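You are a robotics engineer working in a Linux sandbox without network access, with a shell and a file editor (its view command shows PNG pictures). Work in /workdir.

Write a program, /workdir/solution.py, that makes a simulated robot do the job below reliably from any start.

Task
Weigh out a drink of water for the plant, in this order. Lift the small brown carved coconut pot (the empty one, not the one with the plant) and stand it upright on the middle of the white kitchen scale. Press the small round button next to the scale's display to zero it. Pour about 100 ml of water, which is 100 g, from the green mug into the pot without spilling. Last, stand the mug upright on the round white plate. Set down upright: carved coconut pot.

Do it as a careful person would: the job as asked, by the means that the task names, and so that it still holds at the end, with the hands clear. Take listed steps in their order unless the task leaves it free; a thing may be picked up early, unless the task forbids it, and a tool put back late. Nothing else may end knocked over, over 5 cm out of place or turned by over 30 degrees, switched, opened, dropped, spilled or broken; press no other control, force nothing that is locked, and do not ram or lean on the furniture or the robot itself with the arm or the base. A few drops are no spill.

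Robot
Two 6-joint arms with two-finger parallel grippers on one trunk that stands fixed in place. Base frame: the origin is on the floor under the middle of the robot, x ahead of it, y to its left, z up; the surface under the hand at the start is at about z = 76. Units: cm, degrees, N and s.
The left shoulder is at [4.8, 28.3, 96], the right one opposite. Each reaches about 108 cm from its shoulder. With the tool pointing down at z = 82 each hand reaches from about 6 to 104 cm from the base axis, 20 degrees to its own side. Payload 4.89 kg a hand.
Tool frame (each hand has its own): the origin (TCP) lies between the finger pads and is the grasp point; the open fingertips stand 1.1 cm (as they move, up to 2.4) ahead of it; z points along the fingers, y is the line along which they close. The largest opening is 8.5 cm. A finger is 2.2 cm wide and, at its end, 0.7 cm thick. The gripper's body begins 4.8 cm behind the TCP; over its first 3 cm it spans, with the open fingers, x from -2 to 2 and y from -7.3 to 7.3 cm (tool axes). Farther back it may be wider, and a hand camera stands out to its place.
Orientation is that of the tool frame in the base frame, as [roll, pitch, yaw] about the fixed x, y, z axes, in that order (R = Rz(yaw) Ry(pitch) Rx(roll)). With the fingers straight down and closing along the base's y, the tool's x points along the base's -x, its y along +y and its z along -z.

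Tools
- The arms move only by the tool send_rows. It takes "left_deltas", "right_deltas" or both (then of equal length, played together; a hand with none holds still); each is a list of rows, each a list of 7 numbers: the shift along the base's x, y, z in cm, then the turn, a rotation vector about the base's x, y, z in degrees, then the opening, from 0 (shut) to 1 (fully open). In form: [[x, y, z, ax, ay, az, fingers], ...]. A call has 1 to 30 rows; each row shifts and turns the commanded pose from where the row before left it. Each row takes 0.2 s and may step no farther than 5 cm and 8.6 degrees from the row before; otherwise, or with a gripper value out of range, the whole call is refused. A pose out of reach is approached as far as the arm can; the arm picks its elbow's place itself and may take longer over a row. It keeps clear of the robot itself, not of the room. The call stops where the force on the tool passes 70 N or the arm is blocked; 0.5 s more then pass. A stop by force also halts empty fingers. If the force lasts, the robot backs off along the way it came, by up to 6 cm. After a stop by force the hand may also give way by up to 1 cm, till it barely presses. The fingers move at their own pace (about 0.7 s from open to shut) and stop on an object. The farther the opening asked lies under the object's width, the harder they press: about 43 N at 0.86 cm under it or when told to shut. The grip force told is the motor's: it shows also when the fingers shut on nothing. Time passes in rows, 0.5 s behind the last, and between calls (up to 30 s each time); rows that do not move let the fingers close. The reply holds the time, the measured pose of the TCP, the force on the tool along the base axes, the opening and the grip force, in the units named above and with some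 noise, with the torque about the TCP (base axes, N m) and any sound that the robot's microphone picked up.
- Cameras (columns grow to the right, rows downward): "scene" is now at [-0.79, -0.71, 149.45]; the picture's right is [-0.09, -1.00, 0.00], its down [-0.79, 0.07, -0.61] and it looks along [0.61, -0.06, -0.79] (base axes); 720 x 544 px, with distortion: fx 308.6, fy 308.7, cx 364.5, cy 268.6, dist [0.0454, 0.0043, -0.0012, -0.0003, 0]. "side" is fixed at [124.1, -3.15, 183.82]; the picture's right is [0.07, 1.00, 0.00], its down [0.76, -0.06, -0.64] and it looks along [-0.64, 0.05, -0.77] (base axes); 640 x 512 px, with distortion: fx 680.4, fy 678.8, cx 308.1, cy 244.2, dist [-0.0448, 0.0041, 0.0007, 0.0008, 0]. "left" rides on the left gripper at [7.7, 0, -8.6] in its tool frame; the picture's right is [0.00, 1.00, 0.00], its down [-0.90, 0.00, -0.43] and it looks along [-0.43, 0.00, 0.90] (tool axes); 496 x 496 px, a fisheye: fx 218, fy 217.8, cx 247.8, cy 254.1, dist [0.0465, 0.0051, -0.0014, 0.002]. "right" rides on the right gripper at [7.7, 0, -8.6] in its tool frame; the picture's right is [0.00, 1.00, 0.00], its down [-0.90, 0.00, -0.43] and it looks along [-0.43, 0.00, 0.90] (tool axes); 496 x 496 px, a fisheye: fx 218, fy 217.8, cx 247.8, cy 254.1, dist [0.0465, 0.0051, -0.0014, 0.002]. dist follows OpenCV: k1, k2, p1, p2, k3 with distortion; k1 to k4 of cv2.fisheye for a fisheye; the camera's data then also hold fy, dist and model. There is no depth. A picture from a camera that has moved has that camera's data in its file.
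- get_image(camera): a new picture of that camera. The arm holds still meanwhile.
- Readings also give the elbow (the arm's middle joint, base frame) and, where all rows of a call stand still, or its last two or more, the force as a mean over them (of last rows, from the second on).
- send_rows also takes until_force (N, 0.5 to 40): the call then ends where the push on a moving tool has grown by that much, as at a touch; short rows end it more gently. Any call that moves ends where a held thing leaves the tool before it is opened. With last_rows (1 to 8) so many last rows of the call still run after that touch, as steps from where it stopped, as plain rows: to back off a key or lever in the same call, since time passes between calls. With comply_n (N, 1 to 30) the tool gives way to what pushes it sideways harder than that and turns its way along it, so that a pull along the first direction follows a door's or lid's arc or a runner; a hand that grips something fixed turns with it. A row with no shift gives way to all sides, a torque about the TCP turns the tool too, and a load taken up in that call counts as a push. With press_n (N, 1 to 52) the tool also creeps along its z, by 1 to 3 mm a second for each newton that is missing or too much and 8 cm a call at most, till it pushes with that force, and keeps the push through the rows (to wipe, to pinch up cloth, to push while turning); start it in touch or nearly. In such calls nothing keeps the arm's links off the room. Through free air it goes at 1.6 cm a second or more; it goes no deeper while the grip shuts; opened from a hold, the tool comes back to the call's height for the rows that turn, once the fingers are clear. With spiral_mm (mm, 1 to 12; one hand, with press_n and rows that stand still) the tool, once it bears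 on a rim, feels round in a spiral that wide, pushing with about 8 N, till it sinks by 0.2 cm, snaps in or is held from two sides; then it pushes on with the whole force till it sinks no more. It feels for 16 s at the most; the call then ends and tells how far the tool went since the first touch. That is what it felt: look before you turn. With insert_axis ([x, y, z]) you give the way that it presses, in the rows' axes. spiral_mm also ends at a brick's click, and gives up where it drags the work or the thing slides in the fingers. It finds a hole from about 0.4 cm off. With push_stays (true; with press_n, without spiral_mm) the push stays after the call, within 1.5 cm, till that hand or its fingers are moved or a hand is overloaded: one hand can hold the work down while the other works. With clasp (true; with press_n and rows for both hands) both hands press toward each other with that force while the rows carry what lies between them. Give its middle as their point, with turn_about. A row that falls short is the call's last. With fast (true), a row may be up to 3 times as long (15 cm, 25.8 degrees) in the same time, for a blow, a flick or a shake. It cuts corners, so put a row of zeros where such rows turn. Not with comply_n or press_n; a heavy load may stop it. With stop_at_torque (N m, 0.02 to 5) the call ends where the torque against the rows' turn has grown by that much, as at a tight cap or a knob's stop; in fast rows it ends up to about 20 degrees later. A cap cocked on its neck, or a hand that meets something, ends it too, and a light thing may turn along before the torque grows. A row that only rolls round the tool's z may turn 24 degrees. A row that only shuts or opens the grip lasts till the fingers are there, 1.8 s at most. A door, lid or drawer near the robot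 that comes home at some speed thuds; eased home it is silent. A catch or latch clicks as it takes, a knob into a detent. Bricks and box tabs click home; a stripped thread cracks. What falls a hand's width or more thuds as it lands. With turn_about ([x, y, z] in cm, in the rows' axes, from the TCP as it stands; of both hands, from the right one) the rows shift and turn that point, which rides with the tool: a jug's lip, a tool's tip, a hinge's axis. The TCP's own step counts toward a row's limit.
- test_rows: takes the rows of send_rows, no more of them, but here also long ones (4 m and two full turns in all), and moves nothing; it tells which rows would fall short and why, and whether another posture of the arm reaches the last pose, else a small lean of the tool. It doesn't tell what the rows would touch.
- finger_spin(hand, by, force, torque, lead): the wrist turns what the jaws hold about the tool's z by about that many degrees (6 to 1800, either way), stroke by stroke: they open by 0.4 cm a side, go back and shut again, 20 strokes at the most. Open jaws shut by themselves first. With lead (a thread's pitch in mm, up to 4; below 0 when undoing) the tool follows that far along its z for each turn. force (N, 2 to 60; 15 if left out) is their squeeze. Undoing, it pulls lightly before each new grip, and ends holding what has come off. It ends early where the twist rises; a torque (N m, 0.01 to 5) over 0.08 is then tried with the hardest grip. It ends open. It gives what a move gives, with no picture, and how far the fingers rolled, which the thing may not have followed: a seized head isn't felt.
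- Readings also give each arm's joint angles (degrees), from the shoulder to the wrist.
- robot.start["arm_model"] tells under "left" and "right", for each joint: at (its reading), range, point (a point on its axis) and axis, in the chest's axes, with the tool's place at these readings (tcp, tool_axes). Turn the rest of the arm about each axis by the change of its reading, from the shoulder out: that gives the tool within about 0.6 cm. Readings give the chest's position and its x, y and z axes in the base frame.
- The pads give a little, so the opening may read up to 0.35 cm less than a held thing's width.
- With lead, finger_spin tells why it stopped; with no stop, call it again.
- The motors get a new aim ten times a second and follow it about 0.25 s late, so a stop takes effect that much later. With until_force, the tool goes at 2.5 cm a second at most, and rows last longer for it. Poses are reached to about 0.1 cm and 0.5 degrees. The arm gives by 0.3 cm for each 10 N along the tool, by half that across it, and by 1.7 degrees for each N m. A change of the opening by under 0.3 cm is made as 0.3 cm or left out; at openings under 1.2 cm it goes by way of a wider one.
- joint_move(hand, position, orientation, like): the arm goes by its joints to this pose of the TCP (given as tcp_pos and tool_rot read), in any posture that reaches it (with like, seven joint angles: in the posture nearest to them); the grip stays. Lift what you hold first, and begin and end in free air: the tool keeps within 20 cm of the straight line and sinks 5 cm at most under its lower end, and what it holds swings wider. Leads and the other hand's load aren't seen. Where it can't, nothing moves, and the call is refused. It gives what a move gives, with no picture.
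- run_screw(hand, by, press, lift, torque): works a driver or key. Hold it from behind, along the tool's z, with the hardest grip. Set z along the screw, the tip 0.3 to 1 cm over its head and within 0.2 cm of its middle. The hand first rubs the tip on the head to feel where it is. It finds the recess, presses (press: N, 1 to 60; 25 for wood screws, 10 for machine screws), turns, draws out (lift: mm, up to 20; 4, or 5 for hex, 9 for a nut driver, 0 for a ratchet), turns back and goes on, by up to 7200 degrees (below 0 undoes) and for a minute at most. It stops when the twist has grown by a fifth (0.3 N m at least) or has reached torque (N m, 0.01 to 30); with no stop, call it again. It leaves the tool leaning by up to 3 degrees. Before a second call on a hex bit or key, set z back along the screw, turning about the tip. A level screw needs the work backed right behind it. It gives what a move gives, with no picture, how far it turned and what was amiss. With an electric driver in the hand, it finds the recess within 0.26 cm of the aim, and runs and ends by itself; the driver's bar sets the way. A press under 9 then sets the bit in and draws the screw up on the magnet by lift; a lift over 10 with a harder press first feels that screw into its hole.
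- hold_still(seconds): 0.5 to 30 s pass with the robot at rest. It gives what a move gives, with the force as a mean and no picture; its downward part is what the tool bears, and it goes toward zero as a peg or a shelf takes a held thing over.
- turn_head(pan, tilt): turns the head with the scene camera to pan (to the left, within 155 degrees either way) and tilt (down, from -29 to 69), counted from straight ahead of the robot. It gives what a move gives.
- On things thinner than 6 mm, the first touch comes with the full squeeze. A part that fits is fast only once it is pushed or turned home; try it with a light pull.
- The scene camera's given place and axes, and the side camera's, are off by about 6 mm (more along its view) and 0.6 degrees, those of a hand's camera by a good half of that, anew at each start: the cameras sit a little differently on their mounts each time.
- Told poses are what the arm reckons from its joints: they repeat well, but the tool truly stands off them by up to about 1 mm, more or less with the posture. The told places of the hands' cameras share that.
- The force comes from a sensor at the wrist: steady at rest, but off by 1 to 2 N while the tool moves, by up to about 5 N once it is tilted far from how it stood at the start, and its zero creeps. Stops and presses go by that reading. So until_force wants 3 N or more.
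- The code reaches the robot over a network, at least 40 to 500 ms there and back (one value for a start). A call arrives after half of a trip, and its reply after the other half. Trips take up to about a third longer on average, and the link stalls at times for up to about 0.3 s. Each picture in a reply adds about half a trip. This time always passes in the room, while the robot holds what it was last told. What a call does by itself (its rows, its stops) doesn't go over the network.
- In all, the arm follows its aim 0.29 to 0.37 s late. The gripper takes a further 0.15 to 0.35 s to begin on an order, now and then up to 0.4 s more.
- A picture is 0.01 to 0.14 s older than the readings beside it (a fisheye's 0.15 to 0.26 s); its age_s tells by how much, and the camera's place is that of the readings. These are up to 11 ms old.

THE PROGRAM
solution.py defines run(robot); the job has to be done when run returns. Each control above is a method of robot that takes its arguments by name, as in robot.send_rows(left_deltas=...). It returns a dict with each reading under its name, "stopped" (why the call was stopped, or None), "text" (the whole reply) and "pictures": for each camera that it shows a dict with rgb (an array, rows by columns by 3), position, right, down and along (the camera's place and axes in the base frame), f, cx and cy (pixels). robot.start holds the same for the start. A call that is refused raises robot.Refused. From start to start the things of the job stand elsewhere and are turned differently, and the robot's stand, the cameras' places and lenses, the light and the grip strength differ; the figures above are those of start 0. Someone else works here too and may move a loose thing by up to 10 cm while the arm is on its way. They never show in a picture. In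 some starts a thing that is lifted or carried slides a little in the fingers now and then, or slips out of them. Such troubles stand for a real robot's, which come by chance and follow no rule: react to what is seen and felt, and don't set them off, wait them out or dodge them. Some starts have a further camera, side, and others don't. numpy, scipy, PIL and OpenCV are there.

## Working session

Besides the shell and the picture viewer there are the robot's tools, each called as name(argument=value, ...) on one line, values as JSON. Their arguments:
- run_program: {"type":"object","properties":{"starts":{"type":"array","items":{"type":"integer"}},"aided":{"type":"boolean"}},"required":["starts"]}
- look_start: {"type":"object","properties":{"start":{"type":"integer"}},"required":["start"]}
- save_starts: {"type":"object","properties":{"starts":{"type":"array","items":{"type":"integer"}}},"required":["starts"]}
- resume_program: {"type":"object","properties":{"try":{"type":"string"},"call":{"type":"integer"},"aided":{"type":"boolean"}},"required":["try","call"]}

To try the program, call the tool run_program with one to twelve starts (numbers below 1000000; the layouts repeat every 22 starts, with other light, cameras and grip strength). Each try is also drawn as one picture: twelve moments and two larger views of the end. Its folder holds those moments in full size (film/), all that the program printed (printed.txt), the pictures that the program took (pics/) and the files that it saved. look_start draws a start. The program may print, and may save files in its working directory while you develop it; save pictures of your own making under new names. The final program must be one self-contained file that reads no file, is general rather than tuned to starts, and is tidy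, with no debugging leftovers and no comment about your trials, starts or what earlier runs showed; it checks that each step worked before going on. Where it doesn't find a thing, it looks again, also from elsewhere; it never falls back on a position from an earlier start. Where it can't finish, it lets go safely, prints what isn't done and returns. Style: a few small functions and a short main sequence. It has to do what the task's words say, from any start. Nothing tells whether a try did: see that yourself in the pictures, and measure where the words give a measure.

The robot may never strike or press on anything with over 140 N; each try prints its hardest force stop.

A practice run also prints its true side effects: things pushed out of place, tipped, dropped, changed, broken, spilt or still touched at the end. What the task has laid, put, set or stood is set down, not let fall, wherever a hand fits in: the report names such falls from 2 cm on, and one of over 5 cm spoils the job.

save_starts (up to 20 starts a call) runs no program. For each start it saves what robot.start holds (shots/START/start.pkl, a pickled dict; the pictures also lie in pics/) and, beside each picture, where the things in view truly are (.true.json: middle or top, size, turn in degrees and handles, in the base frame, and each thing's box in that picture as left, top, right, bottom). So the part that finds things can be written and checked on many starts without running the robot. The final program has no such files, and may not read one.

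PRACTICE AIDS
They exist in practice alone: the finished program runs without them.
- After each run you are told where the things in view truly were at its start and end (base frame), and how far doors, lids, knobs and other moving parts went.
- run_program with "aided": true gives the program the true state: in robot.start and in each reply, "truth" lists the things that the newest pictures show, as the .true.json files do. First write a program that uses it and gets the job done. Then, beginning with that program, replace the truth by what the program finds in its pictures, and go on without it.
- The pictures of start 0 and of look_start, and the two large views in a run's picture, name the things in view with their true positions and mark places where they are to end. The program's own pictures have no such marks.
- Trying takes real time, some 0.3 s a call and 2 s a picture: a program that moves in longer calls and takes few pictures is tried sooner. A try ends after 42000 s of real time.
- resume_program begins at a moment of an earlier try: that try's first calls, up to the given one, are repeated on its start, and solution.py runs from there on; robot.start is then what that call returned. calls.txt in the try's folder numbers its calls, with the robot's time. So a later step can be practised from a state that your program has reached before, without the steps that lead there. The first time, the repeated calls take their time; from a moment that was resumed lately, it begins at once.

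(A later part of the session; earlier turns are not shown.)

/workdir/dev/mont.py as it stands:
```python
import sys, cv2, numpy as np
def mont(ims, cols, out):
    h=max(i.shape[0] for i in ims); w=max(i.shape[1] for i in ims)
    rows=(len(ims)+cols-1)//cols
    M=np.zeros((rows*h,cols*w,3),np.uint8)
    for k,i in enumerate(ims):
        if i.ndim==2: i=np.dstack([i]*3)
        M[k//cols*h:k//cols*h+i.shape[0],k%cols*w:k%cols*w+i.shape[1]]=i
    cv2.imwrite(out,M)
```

View /workdir/dev/m1.png

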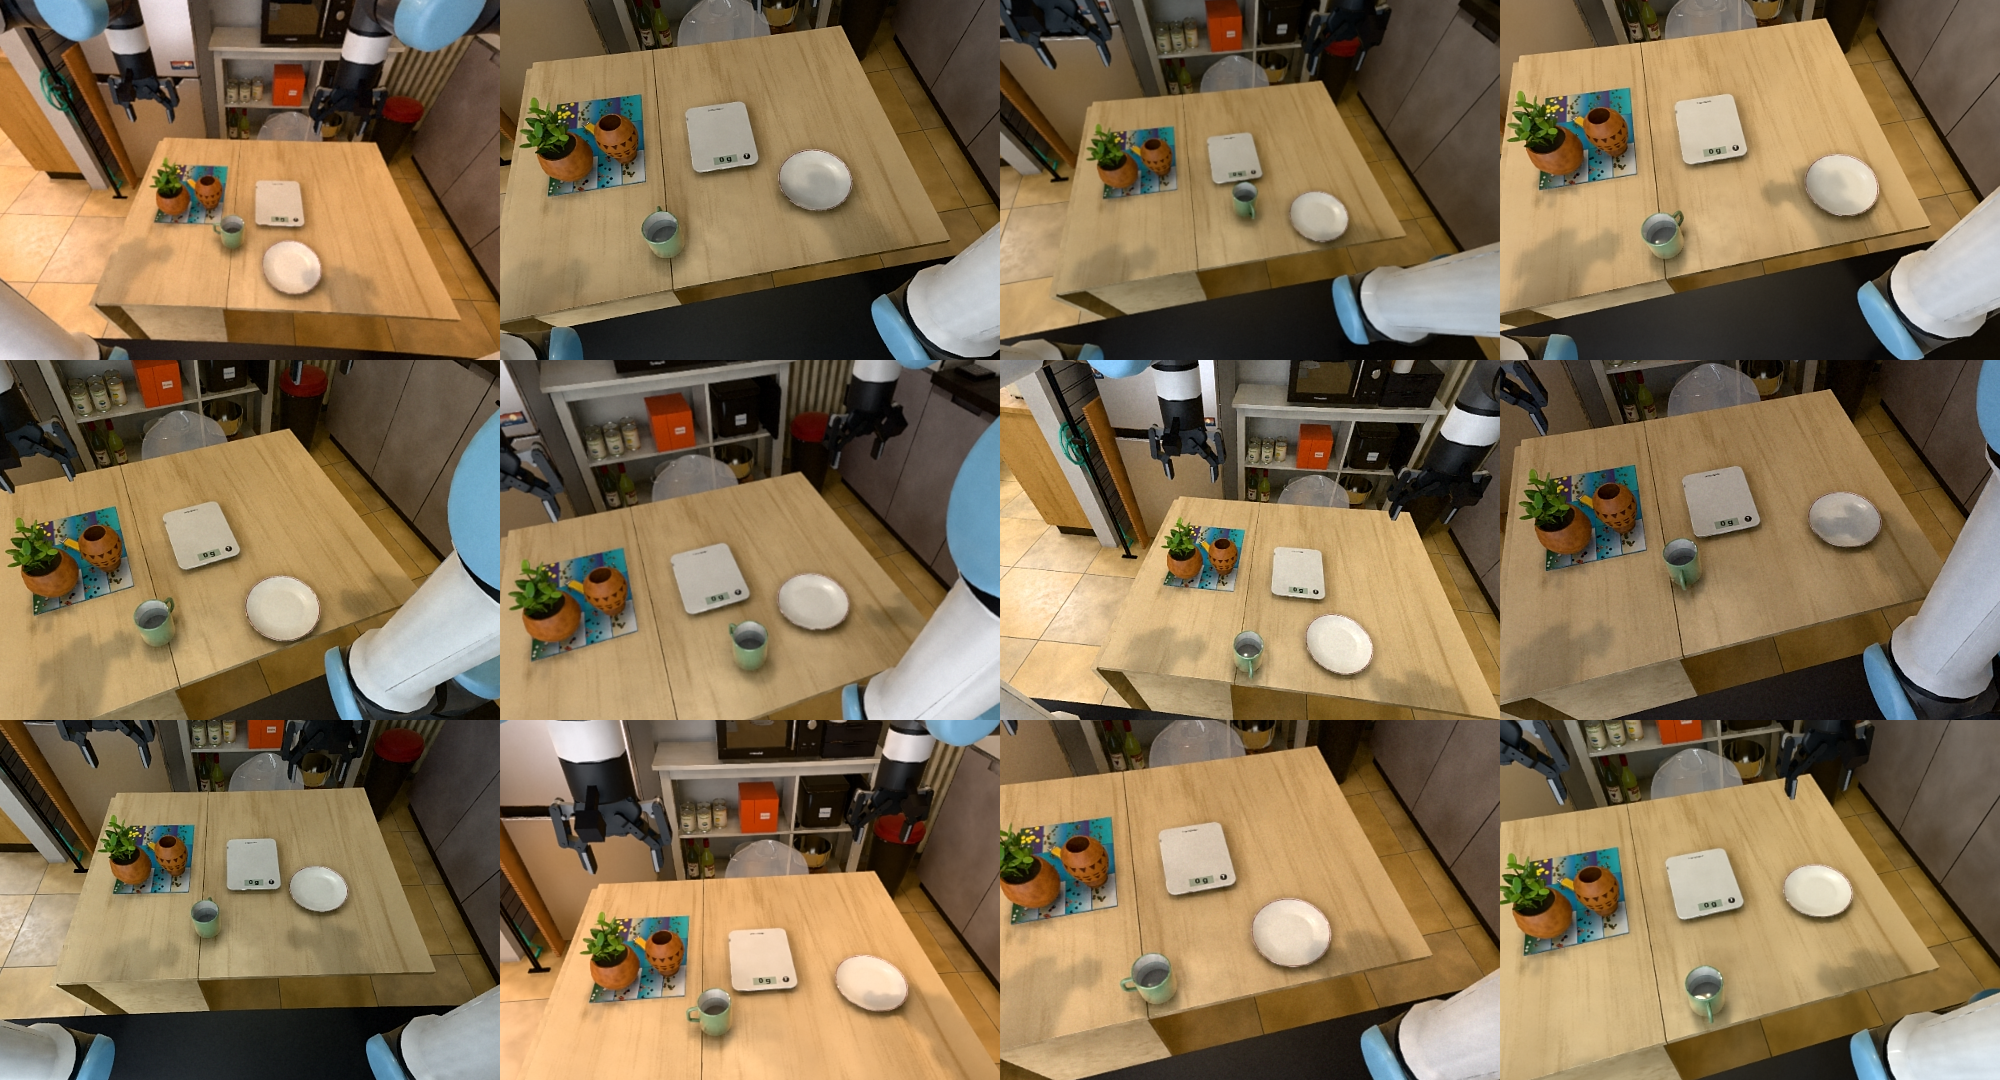

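View /workdir/dev/m2.png

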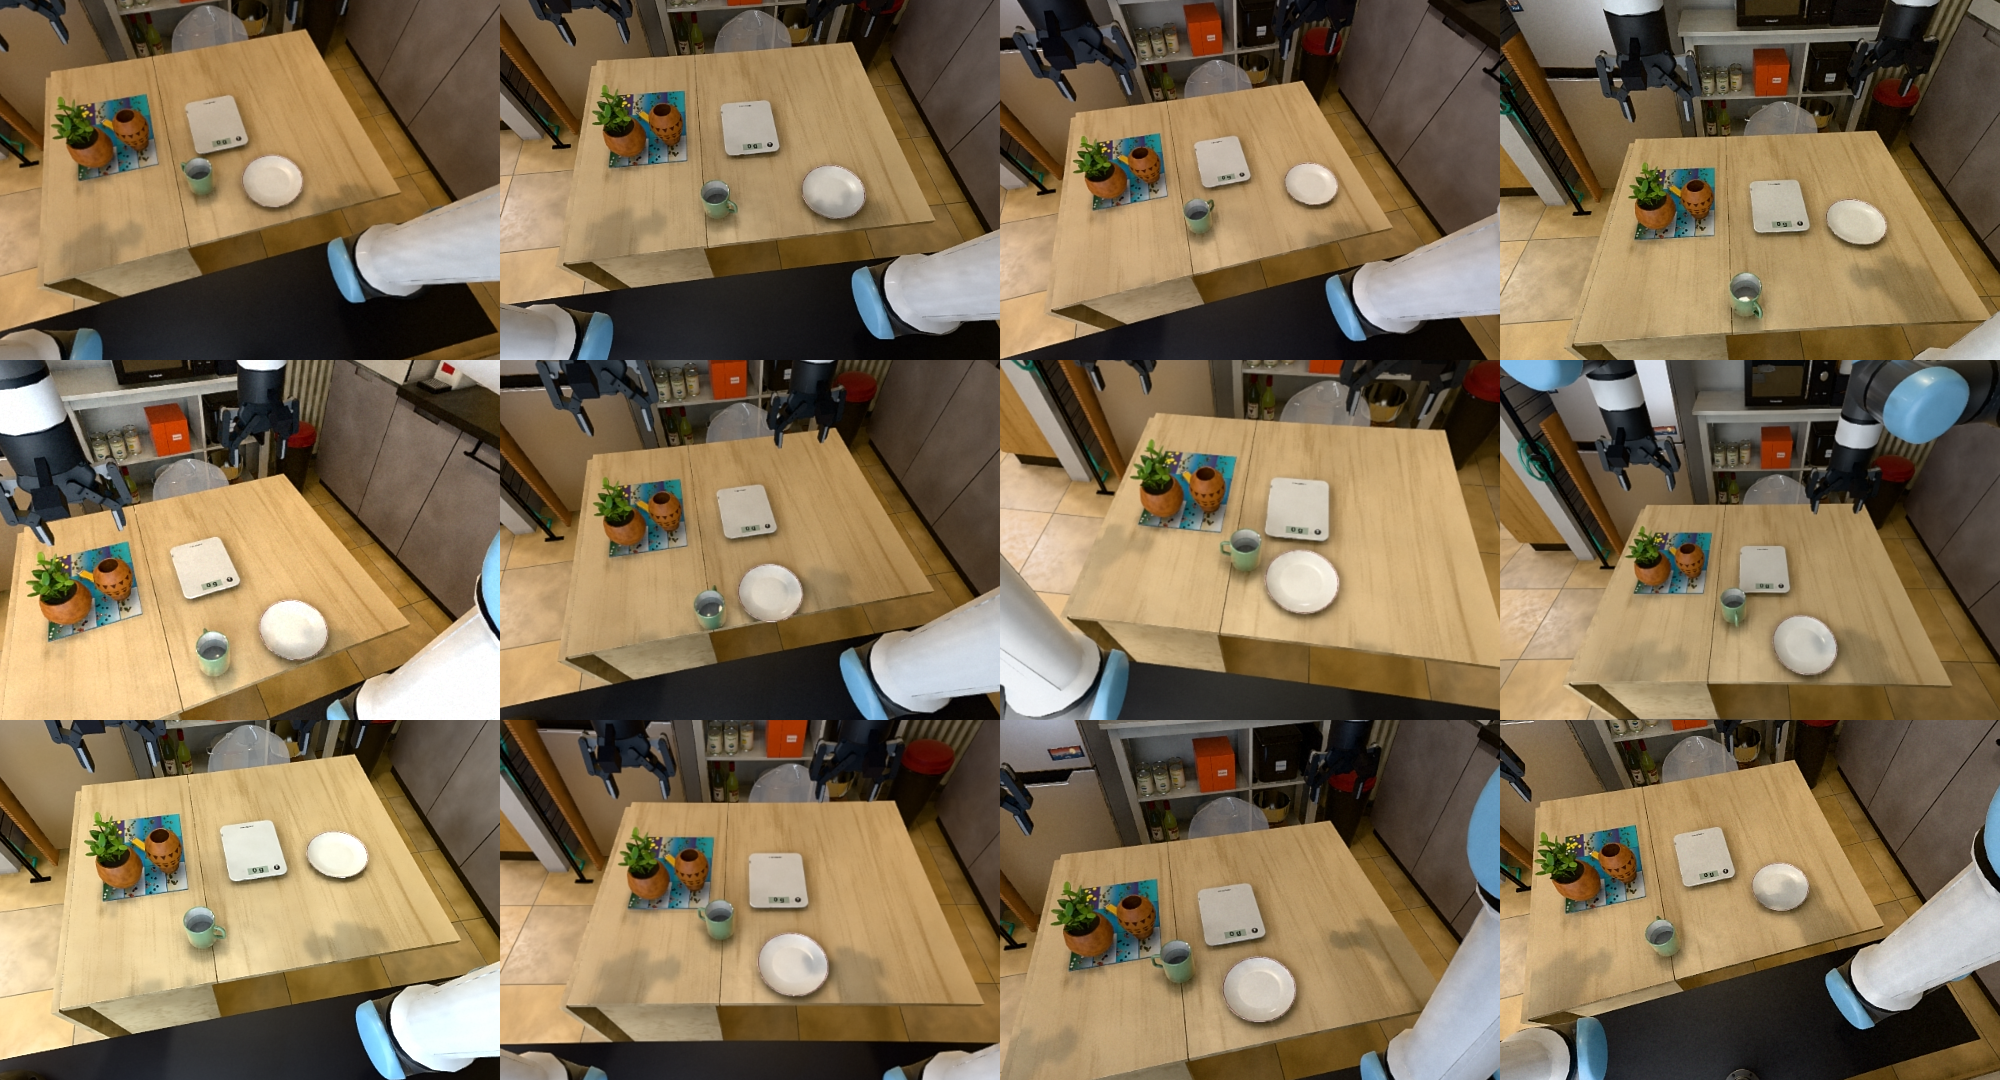

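View /workdir/dev/m3.png

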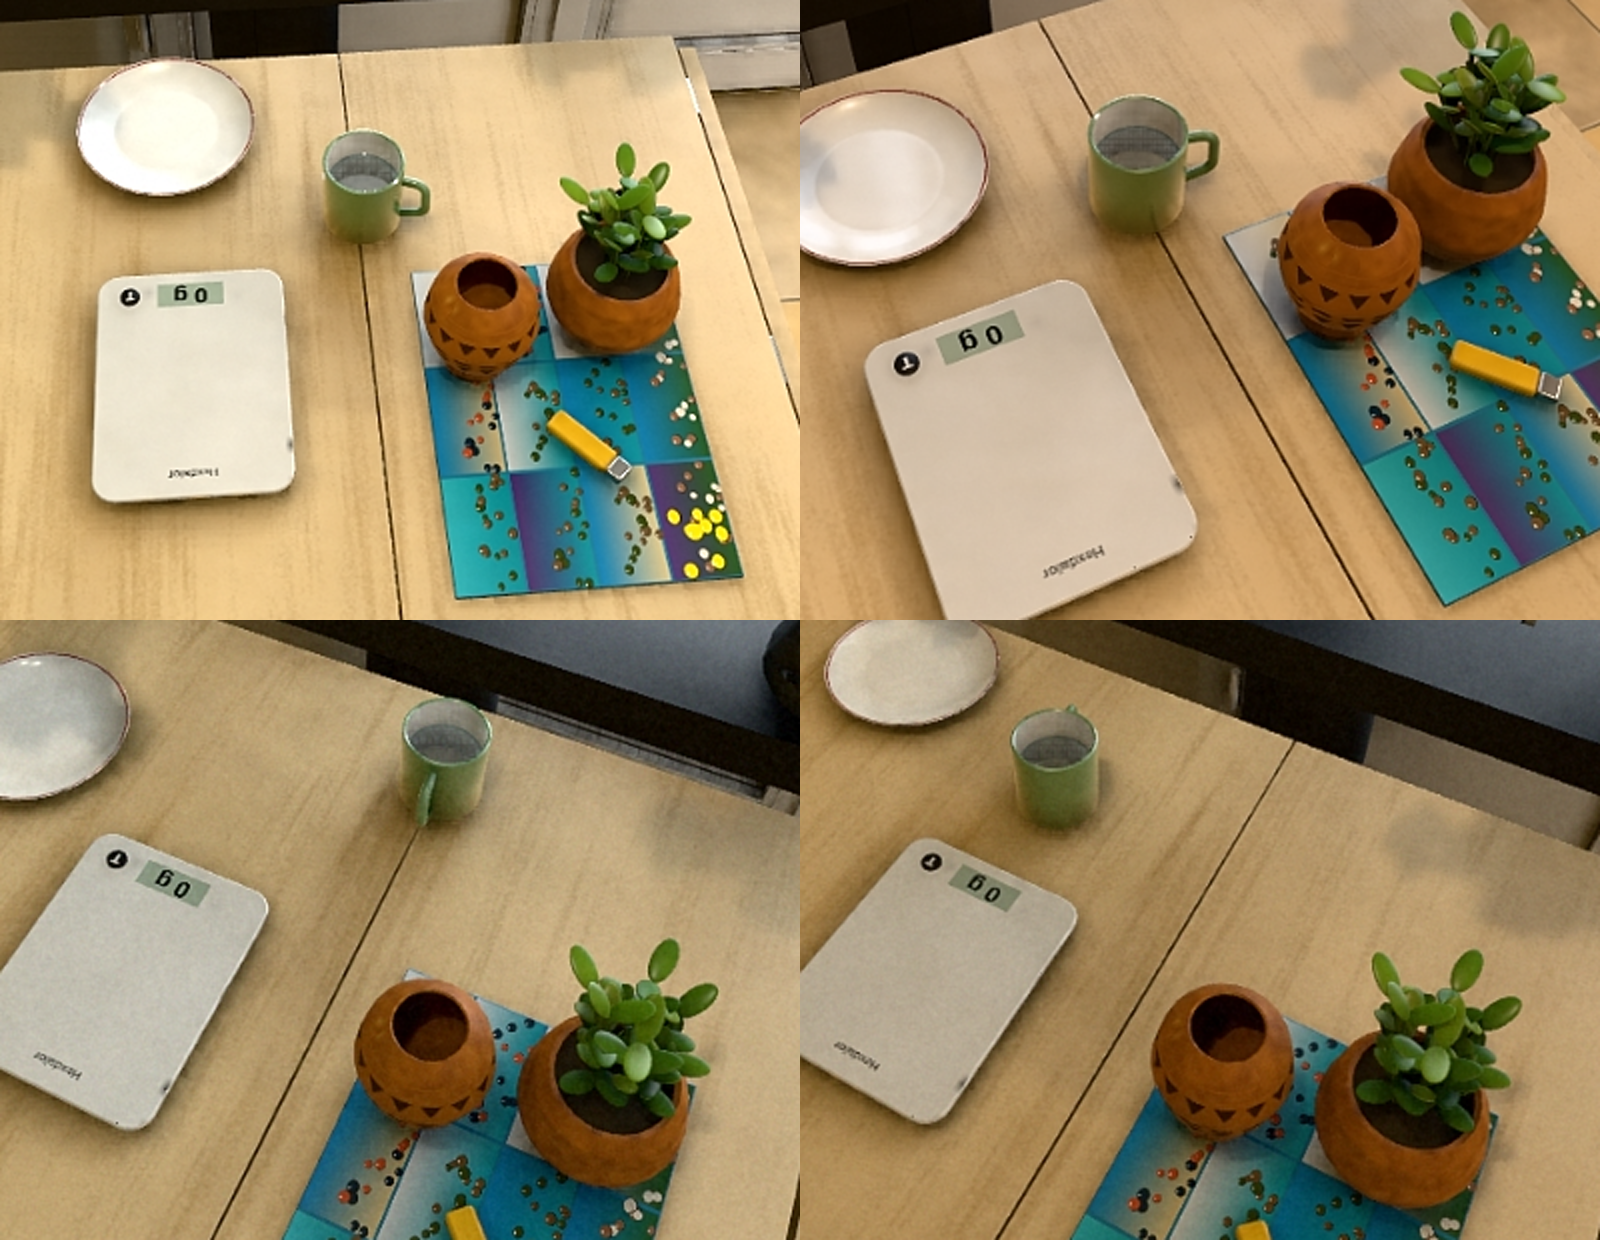

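```bash
cd /workdir; cat > dev/base.py <<'E'
import numpy as np, cv2, pickle
from scipy.spatial.transform import Rotation as Rot

def unit(a): return np.array([np.cos(np.radians(a)), np.sin(np.radians(a)), 0.0])
def tool(heading, lean=0.0):
    """camera side (tool x) toward heading; fingers lean toward heading by lean"""
    return Rot.from_euler('z', heading, degrees=True)*Rot.from_euler('y', -lean, degrees=True)*Rot.from_euler('x',180,degrees=True)
class Arm:
    def __init__(s, robot, name):
        s.robot, s.name = robot, name
        s.last = robot.start
        s.opening = 1.0 if s.last[name+'_grasp_force']<5 else 0.0
    @property
    def pos(s): return np.array(s.last[s.name+'_tcp_pos'])
    @property
    def rot(s): return Rot.from_euler('xyz', s.last[s.name+'_tool_rot'], degrees=True)
    @property
    def force(s): return np.array(s.last[s.name+'_contact_force'])
    def send(s, rows, **kw):
        for i in range(0,len(rows),30):
            s.last = s.robot.send_rows(**{s.name+'_deltas':[list(map(float,r)) for r in rows[i:i+30]]}, **kw)
            if s.last['stopped']:
                print('STOPPED', s.last['stopped']); break
        return s.last
    def move(s, pos=None, rot=None, step=4.0, turn=8.0, **kw):
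        d = np.zeros(3) if pos is None else np.array(pos)-s.pos
        r = np.zeros(3) if rot is None else (rot*s.rot.inv()).as_rotvec(degrees=True)
        n = max(1,int(np.ceil(max(np.linalg.norm(d)/step, np.linalg.norm(r)/turn))))
        return s.send([[*(d/n),*(r/n),s.opening]]*n, **kw)
    def grip(s, w, n=1):
        s.opening = w/8.5
        return s.send([[0]*6+[s.opening]]*n)
    def show(s, tag=''):
        n=s.name; l=s.last
        print(tag, 't',l['time'], l[n+'_tcp_pos'], l[n+'_tool_rot'], 'F',l[n+'_contact_force'], 'M',l[n+'_moment'], 'w',l[n+'_gripper_width'], l[n+'_grasp_force'], l[n+'_joint angles'])
def truth(r):
    t=r['truth']
    if isinstance(t,dict): t=t['things']
    return {x['name']:x for x in t}
E
cat dev/base.py > solution.py; cat >> solution.py <<'E'
def run(robot):
    print(robot.start['truth'])
    T=truth(robot.start)
    L,R=Arm(robot,'left'),Arm(robot,'right')
    pot=np.array(T['carved coconut bowl']['centre']); mug=np.array(T['mug']['centre'])
    L.move([pot[0]+3,pot[1],100],tool(180)); L.show()
    print(L.last['text'], L.last.keys(), L.last['pictures'].keys())
    r=robot.get_image(camera='left'); print(r['text'], r.keys())
    L.move([pot[0]+7.7,pot[1],96],tool(180)); L.show()
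    robot.get_image(camera='left')
    L.move([mug[0]+7.7,mug[1]-1.4,96],tool(180)); L.show()
    L.move([mug[0]+7.2,mug[1]-1.4,91],tool(180)); L.show()
    robot.get_image(camera='left')
    L.move([45,10,110]);L.move([45,35,115])
    R.move([66,-10,92],tool(180)); R.show()
    robot.get_image(camera='right')
    R.move([60,-12,83],tool(180)); R.show()
    robot.get_image(camera='right')
    R.move([63.8,-10,100],tool(180)); R.show()
    R.move([63.8,-2,100],tool(90,30)); R.show()
    R.move([63.8,4,86],tool(90,75)); R.show()
    robot.get_image(camera='right')
    R.move([63.8,-5,86],tool(90,75)); R.show()
    R.move([47.5,-5,84],tool(90,75)); R.show()
    robot.get_image(camera='right')
    robot.get_image(camera='side')
    robot.get_image(camera='scene')
E
```

```text
(no output)
```

run_program(starts=[0], aided=true)

```text
start 0: the program ran to its end; ended at 27 s after 22 calls; force stops 0; side effects: none; picture: runs/003_start0/film.png
truly, at the start (base frame, cm): carved coconut bowl middle [63.8, 15.2, 82.3], turned 180.0 degrees; kitchen scale pan top [66.8, -10.0, 77.8], turned -90.0 degrees; kitchen scale tare button middle [56.4, -15.5, 77.9], slid to -0.0 (shut 0.0, open 0.2); mug middle [47.9, 7.9, 80.3], turned 69.0 degrees; dessert plate middle [36.0, -12.2, 77.0], turned 26.0 degrees; jade plant middle [61.0, 27.5, 85.4], turned 180.0 degrees; kitchen scale middle [65.0, -10.0, 76.9], turned -90.0 degrees
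truly, at the end (base frame, cm): carved coconut bowl middle [63.8, 15.2, 82.3], turned 180.0 degrees; kitchen scale pan top [66.8, -10.0, 77.8], turned -90.0 degrees; kitchen scale tare button middle [56.4, -15.5, 77.9], slid to -0.0 (shut 0.0, open 0.2); mug middle [47.9, 7.9, 80.3], turned 69.0 degrees; dessert plate middle [36.0, -12.2, 77.0], turned 26.0 degrees; kitchen scale middle [65.0, -10.0, 76.9], turned -90.0 degrees; jade plant middle [61.0, 27.5, 85.4], turned 180.0 degrees; glass table mat middle [70.0, 22.3, 76.2], turned 180.0 degrees; lighter middle [73.6, 23.5, 76.9], turned -138.0 degrees
truly, parts that move: kitchen scale tare button slides from 0 (shut) to 2 (open) mm: -0 at the start, -0 to -0 on the way, -0 at the end
134.78]
right_tcp_pos: [52.4, -19.93, 117.51]
right_tool_rot: [-180.0, 0.0, 179.9]
right_contact_force: [0.3, -0.1, -0.2]
right_moment: [0.0, 0.03, 0.0]
right_gripper_width: 8.51
right_grasp_force: 0.1
right_joint angles: [10.3, 0.7, 0.0, 84.6, 85.3, 90.0, 10.4]
right_elbow: [6.4, -41.2, 138.5]
left joints allow a turn about the tool's z of: [180.0, -160.0]
chest position: [-0.0, -0.03, 95.99]
chest axes: [[1.0, -0.0001, 0.0], [0.0001, 1.0, 0.0001], [0.0, -0.0001, 1.0]]
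head pan, tilt: [-5.2, 52.3] dict_keys(['stopped', 'text', 'time', 'left_tcp_pos', 'left_tool_rot', 'left_contact_force', 'left_moment', 'left_gripper_width', 'left_grasp_force', 'left_joint angles', 'left_elbow', 'right_tcp_pos', 'right_tool_rot', 'right_contact_force', 'right_moment', 'right_gripper_width', 'right_grasp_force', 'right_joint angles', 'right_elbow', "left joints allow a turn about the tool's z of", 'chest position', 'chest axes', 'head pan, tilt', 'truth', 'pictures']) dict_keys([])
taken dict_keys(['stopped', 'text', 'taken', 'truth', 'pictures'])
 t 3.8 [71.53, 15.21, 95.98] [180.0, -0.1, -179.7] F [0.3, 0.1, 0.1] M [-0.03, 0.02, 0.04] w 8.51 0.2 [11.3, 31.6, 0.0, 76.3, 107.7, 90.0, 11.6]
 t 5.8 [55.54, 6.57, 95.97] [179.9, 0.3, 179.9] F [0.8, 0.2, 0.3] M [-0.02, 0.11, 0.01] w 8.51 0.0 [23.0, 18.7, 0.0, 95.6, 114.5, 90.2, 22.8]
 t 6.9 [55.06, 6.49, 90.98] [179.9, 0.1, 179.8] F [0.5, 0.3, 0.3] M [-0.04, 0.05, 0.02] w 8.51 0.1 [23.2, 21.5, 0.0, 99.8, 121.4, 90.1, 23.0]
 t 13.8 [66.04, -9.92, 91.96] [-180.0, -0.1, 179.9] F [0.1, -0.1, 0.2] M [0.01, -0.01, 0.0] w 8.51 0.2 [16.8, 30.0, 0.0, 85.1, 115.0, 90.0, 16.8]
 t 15.4 [59.91, -12.09, 83.0] [-180.0, 0.1, 179.9] F [0.5, 0.0, 0.0] M [-0.01, 0.04, 0.0] w 8.51 0.0 [16.5, 29.2, 0.0, 102.2, 131.4, 90.0, 16.5]
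 t 17.4 [63.87, -9.93, 99.96] [-180.0, 0.0, 179.9] F [0.0, 0.1, -0.5] M [-0.02, -0.02, -0.02] w 8.51 0.1 [17.3, 23.7, 0.0, 82.2, 105.9, 90.0, 17.4]
 t 20.6 [63.75, -2.06, 99.99] [179.7, -30.1, 90.5] F [0.3, 0.0, 0.3] M [-0.02, 0.03, -0.01] w 8.51 0.1 [13.7, 23.2, 0.0, 90.0, 121.1, 60.9, 105.2]
 t 22.5 [63.77, 4.07, 86.05] [-179.7, -74.7, 89.7] F [0.4, -0.2, 0.8] M [-0.1, 0.03, 0.02] w 8.51 0.1 [9.0, 52.1, 0.0, 99.9, 181.6, 17.6, 120.9]
 t 24.1 [63.81, -5.06, 85.99] [179.5, -75.3, 90.3] F [0.3, 0.0, 0.5] M [-0.07, 0.04, -0.02] w 8.51 0.0 [0.2, 44.0, 0.0, 108.3, 153.4, 14.7, 91.1]
 t 25.9 [47.53, -5.03, 83.95] [-179.4, -75.0, 89.7] F [0.6, -0.4, 0.6] M [-0.07, 0.04, 0.03] w 8.51 0.0 [0.3, 38.9, 0.0, 133.7, 172.8, 15.0, 90.3]
```

```bash
cd /workdir; ls runs/003_start0 runs/003_start0/*/; cat runs/003_start0/calls.txt | cut -c1-150 | head -8; python3 - <<'E'
import sys,glob; sys.path.insert(0,'dev')
from mont import *
fs=sorted(glob.glob('runs/003_start0/pics/*.png'))
print(fs)
fs=[f for f in fs if '/000_' not in f]
ims=[cv2.imread(f)[:496,:496] for f in fs][:8]
mont(ims,4,'dev/m1.png')
E
```

```text
runs/003_start0:
calls.txt
film
film.png
pics
printed.txt
solution.py

runs/003_start0/film/:
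00_0s.png
01_6s.png
02_6s.png
03_11s.png
04_11s.png
05_17s.png
06_17s.png
07_23s.png
08_23s.png
09_26s.png
10_26s.png
11_27s.png

runs/003_start0/pics/:
000_left.json
000_left.png
000_right.json
000_right.png
000_scene.json
000_scene.png
000_side.json
000_side.png
002_left.json
002_left.png
004_left.json
004_left.png
008_left.json
008_left.png
013_right.json
013_right.png
015_right.json
015_right.png
021_right.json
021_right.png
024_right.json
024_right.png
025_side.json
025_side.png
026_scene.json
026_scene.png
1 2.4 s send_rows
2 2.5 s get_image
3 3.8 s send_rows
4 3.9 s get_image
5 5.8 s send_rows
6 6.9 s send_rows
7 7.1 s get_image
8 9.1 s send_rows
['runs/003_start0/pics/000_left.png', 'runs/003_start0/pics/000_right.png', 'runs/003_start0/pics/000_scene.png', 'runs/003_start0/pics/000_side.png', 'runs/003_start0/pics/002_left.png', 'runs/003_start0/pics/004_left.png', 'runs/003_start0/pics/008_left.png', 'runs/003_start0/pics/013_right.png', 'runs/003_start0/pics/015_right.png', 'runs/003_start0/pics/021_right.png', 'runs/003_start0/pics/024_right.png', 'runs/003_start0/pics/025_side.png', 'runs/003_start0/pics/026_scene.png']
```

View /workdir/dev/m1.png

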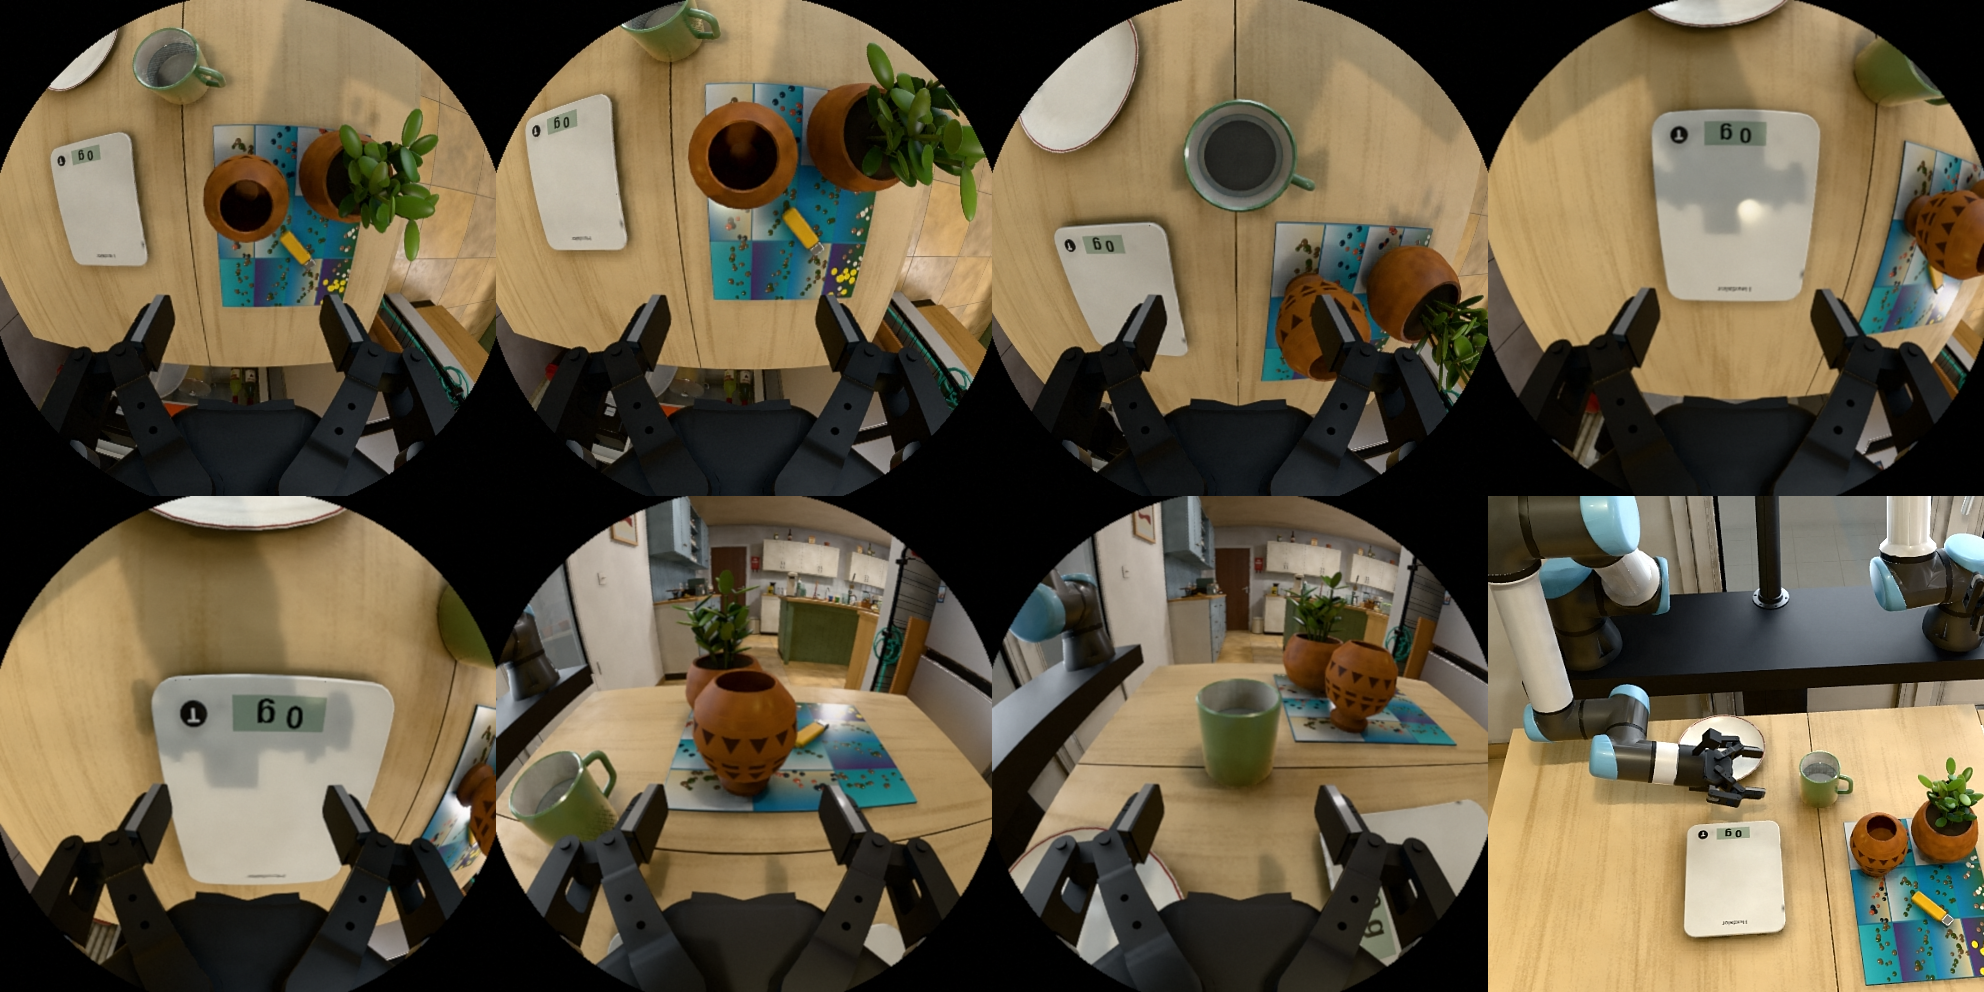

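```bash
cd /workdir; cat > dev/cam.py <<'E'
import numpy as np, cv2, json
def load(f):
    p=json.load(open(f.replace('.png','.json')))
    for k in ('position','right','down','along','dist'): p[k]=np.array(p[k],float)
    p['rgb']=cv2.imread(f)[...,::-1].copy()
    return p
def project(pic, P):
    d=np.asarray(P,float)-pic['position']
    x,y,z=d@pic['right'],d@pic['down'],d@pic['along']
    k=pic['dist']
    if pic['model']=='fisheye':
        r=np.hypot(x,y)+1e-9; t=np.arctan2(r,z)
        s=t*(1+k[0]*t**2+k[1]*t**4+k[2]*t**6+k[3]*t**8)/r
        u,v=x*s,y*s
    else:
        x,y=x/z,y/z; r2=x*x+y*y
        s=1+k[0]*r2+k[1]*r2**2+k[4]*r2**3
        u=x*s+2*k[2]*x*y+k[3]*(r2+2*x*x); v=y*s+k[2]*(r2+2*y*y)+2*k[3]*x*y
    return np.stack([pic['cx']+pic['f']*u,pic['cy']+pic['fy']*v],-1)
def plane(pic,o,eu,ev,hu,hv,res):
    u=np.arange(-hu,hu+1e-6,res); v=np.arange(-hv,hv+1e-6,res)
    P=np.array(o)+u[None,:,None]*np.array(eu)+v[:,None,None]*np.array(ev)
    m=project(pic,P).astype(np.float32)
    return cv2.remap(pic['rgb'],m[...,0],m[...,1],cv2.INTER_CUBIC)
def grid(im,res):
    im=im[...,::-1].copy(); n=int(round(1/res)); o=im.copy()
    h,w=im.shape[:2]
    for x in range(w//2%n,w,n): cv2.line(o,(x,0),(x,h),(255,255,0) if x!=w//2 else (0,0,255),1)
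    for y in range(h//2%n,h,n): cv2.line(o,(0,y),(w,y),(255,255,0) if y!=h//2 else (0,0,255),1)
    return cv2.addWeighted(im,.6,o,.4,0)
E
python3 - <<'E'
import sys; sys.path.insert(0,'dev')
from mont import *; from cam import *
D='runs/003_start0/pics/'
ims=[]
p=load(D+'024_right.png'); c=np.array([63.8,15.2,82.2]); d=c-p['position']; d[2]=0; d/=np.linalg.norm(d)
ims.append(grid(plane(p,c,[d[1],-d[0],0],[0,0,-1],7,7,.025),.025))
p=load(D+'004_left.png'); ims.append(grid(plane(p,[63.8,15.2,88.2],[0,-1,0],[-1,0,0],7,7,.025),.025))
a=np.radians(69); mc=np.array([47.9-1.5*np.cos(a),7.9-1.5*np.sin(a),84.5])
p=load(D+'008_left.png'); ims.append(grid(plane(p,mc,[0,-1,0],[-1,0,0],7,7,.025),.025))
p=load(D+'021_right.png'); ims.append(grid(plane(p,mc-[0,0,4],[np.cos(a),np.sin(a),0],[0,0,-1],7,7,.025),.025))
p=load(D+'013_right.png'); ims.append(grid(plane(p,[65,-10,77.8],[0,-1,0],[-1,0,0],14,14,.05),.05))
p=load(D+'015_right.png'); ims.append(grid(plane(p,[57,-10,77.8],[0,-1,0],[-1,0,0],7,7,.025),.025))
mont(ims,3,'dev/m1.png')
E
```

```text
(no output)
```

View /workdir/dev/m1.png

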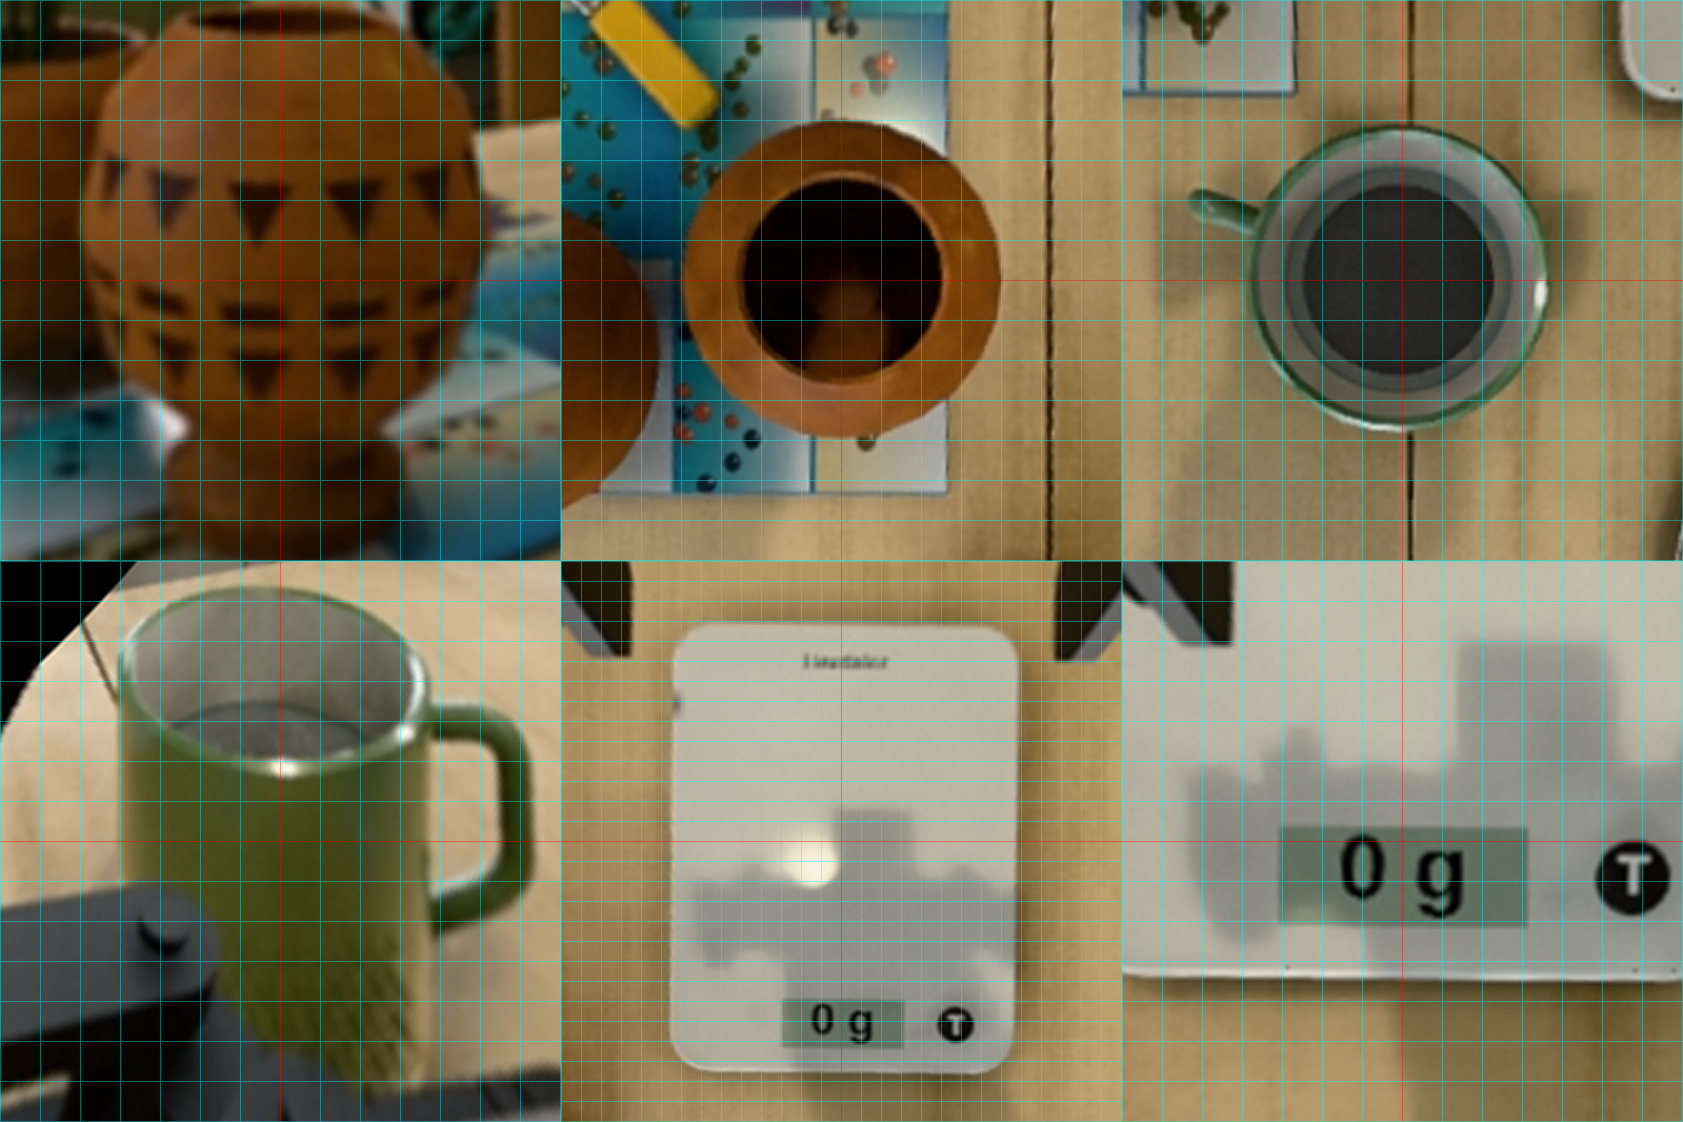

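```bash
cd /workdir; cat dev/base.py > solution.py; cat >> solution.py <<'E'
def run(robot):
    T=truth(robot.start)
    def look(c):
        r=robot.get_image(camera=c); t=truth(r); T.update(t)
        print('  pic',c,[(n[:6],t[n]['centre'],t[n].get('yaw'),t[n].get('tilt')) for n in ('carved coconut bowl','mug') if n in t])
    L,R=Arm(robot,'left'),Arm(robot,'right')
    R.move([48,-40,112])
    pot=np.array(T['carved coconut bowl']['centre']); pan=np.array(T['kitchen scale pan']['top'])
    mouth=pot+[0,0,5.9]
    g=Rot.from_euler('y',-35,degrees=True)*tool(-90)
    z=g.apply([0,0,1])
    L.grip(2.2)
    tcp=mouth+[2.5,0,0]+0.0*z
    L.move(tcp-8*z+[0,0,4],g); look('left')
    L.move(tcp-4*z,g); look('left')
    L.move(tcp,g,step=.5,until_force=6); L.show('in'); look('left')
    L.grip(0,3); L.show('shut'); look('left'); look('side')
    L.move(tcp+[0,0,3],step=.5); L.show('lift'); look('left')
    goal=tcp+pan-(pot-[0,0,5.9])
    L.move(goal+[0,0,1.5],step=2); L.show('over'); look('left'); look('side')
    L.move(goal-[0,0,1],step=.2,until_force=4); L.show('down'); look('left')
    L.grip(2.2,3); L.show('open')
    L.move(L.pos-5*z,step=1); L.move(L.pos+[0,0,5]); look('left')
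    L.move([50,25,112],tool(180))
    b=np.array(T['kitchen scale tare button']['handles'][0])
    R.grip(0)
    R.move(b+[0,0,20],tool(180)); R.move(b+[0,0,4]); R.show('above'); look('right'); look('side')
    R.move(b+[0,0,1],step=.2,until_force=8,); R.show('press'); print(R.last['text']);
    R.move(b+[0,0,5]); look('right')
    R.move(b+[-5,0,20]); look('right')
E
```

```text
(no output)
```

run_program(starts=[0], aided=true)

```text
start 0: the program ran to its end; ended at 44 s after 33 calls; force stops 0; side effects: none; picture: runs/004_start0/film.png
truly, at the start (base frame, cm): carved coconut bowl middle [63.8, 15.2, 82.3], turned 180.0 degrees; kitchen scale pan top [66.8, -10.0, 77.8], turned -90.0 degrees; kitchen scale tare button middle [56.4, -15.5, 77.9], slid to -0.0 (shut 0.0, open 0.2); mug middle [47.9, 7.9, 80.3], turned 69.0 degrees; dessert plate middle [36.0, -12.2, 77.0], turned 26.0 degrees; jade plant middle [61.0, 27.5, 85.4], turned 180.0 degrees; kitchen scale middle [65.0, -10.0, 76.9], turned -90.0 degrees
truly, at the end (base frame, cm): carved coconut bowl middle [70.0, 15.6, 82.3], turned 178.0 degrees; kitchen scale pan top [66.8, -10.0, 77.8], turned -90.0 degrees; kitchen scale tare button middle [56.4, -15.5, 77.9], slid to -0.0 (shut 0.0, open 0.2); mug middle [47.9, 7.9, 80.3], turned 69.0 degrees; dessert plate middle [36.0, -12.2, 77.0], turned 26.0 degrees; kitchen scale middle [65.0, -10.0, 76.9], turned -90.0 degrees; jade plant middle [61.0, 27.5, 85.4], turned 180.0 degrees; glass table mat middle [70.0, 22.3, 76.2], turned 180.0 degrees; lighter middle [73.6, 23.5, 76.9], turned -138.0 degrees
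truly, parts that move: kitchen scale tare button slides from 0 (shut) to 2 (open) mm: -0 at the start, -0 to 1.1 on the way, -0 at the end
2.7, 0.0, 80.0, 152.1, 109.7, 120.6]
  pic left [('carved', [70.0, 15.6, 82.3], 178.0, 0), ('mug', [47.9, 7.9, 80.3], 69.0, 0)]
  pic side [('carved', [70.0, 15.6, 82.3], 178.0, 0), ('mug', [47.9, 7.9, 80.3], 69.0, 0)]
down t 22.0 [69.4, -10.01, 88.6] [-145.1, 0.1, -89.9] F [0.2, 1.1, 0.7] M [-0.14, 0.05, -0.16] w 0.0 33.9 [35.7, 44.8, 0.0, 80.6, 154.8, 109.6, 120.5]
  pic left [('carved', [70.0, 15.6, 82.3], 178.0, 0), ('mug', [47.9, 7.9, 80.3], 69.0, 0)]
open t 24.0 [69.4, -10.01, 88.6] [-145.1, 0.1, -89.9] F [0.3, 1.1, 0.8] M [-0.14, 0.06, -0.16] w 2.21 0.0 [35.7, 44.8, 0.0, 80.6, 154.8, 109.6, 120.5]
  pic left [('carved', [70.0, 15.6, 82.3], 178.0, 0), ('mug', [47.9, 7.9, 80.3], 69.0, 0)]
above t 36.6 [56.37, -15.48, 82.18] [-180.0, 0.0, 179.9] F [0.3, -0.2, 0.2] M [0.03, 0.01, -0.01] w 0.0 34.6 [14.1, 25.1, 0.0, 110.7, 135.8, 90.0, 14.2]
  pic right [('carved', [70.0, 15.6, 82.3], 178.0, 0), ('mug', [47.9, 7.9, 80.3], 69.0, 0)]
  pic side [('carved', [70.0, 15.6, 82.3], 178.0, 0), ('mug', [47.9, 7.9, 80.3], 69.0, 0)]
STOPPED stopped in row 13 (right hand): the force on the tool changed by as much as was asked; the commanded pose now lies on the row's line, as far along as the tool got
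press t 40.3 [56.36, -15.49, 80.34] [-180.0, 0.0, 179.9] F [0.0, 0.0, 3.3] M [0.0, 0.05, 0.03] w 0.0 32.5 [14.1, 27.0, 0.0, 111.4, 138.4, 90.0, 14.2]
time: 40.3
left_tcp_pos: [49.93, 24.88, 112.05]
left_tool_rot: [-179.8, 0.0, -179.8]
left_contact_force: [0.3, -0.3, 0.0]
left_moment: [0.05, 0.02, 0.02]
left_gripper_width: 2.21
left_grasp_force: 0.1
left_joint angles: [4.7, -5.4, 0.0, 98.4, 93.1, 89.8, 4.8]
left_elbow: [2.01, 41.59, 138.3]
right_tcp_pos: [56.36, -15.49, 80.34]
right_tool_rot: [-180.0, 0.0, 179.9]
right_contact_force: [0.0, 0.0, 3.3]
right_moment: [0.0, 0.05, 0.03]
right_gripper_width: 0.0
right_grasp_force: 32.5
right_joint angles: [14.1, 27.0, 0.0, 111.4, 138.4, 90.0, 14.2]
right_elbow: [24.6, -36.59, 133.9]
right joints allow a turn about the tool's z of: [160.0, -190.0]
chest position: [-0.0, -0.02, 95.99]
chest axes: [[1.0, 0.0, 0.0], [0.0, 1.0, 0.0], [0.0, 0.0, 1.0]]
head pan, tilt: [-5.2, 52.3]
heard: click
stopped in row 13 (right hand): the force on the tool changed by as much as was asked; the commanded pose now lies on the row's line, as far along as the tool got
  pic right [('carved', [70.0, 15.6, 82.3], 178.0, 0), ('mug', [47.9, 7.9, 80.3], 69.0, 0)]
  pic right [('carved', [70.0, 15.6, 82.3], 178.0, 0), ('mug', [47.9, 7.9, 80.3], 69.0, 0)]
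```

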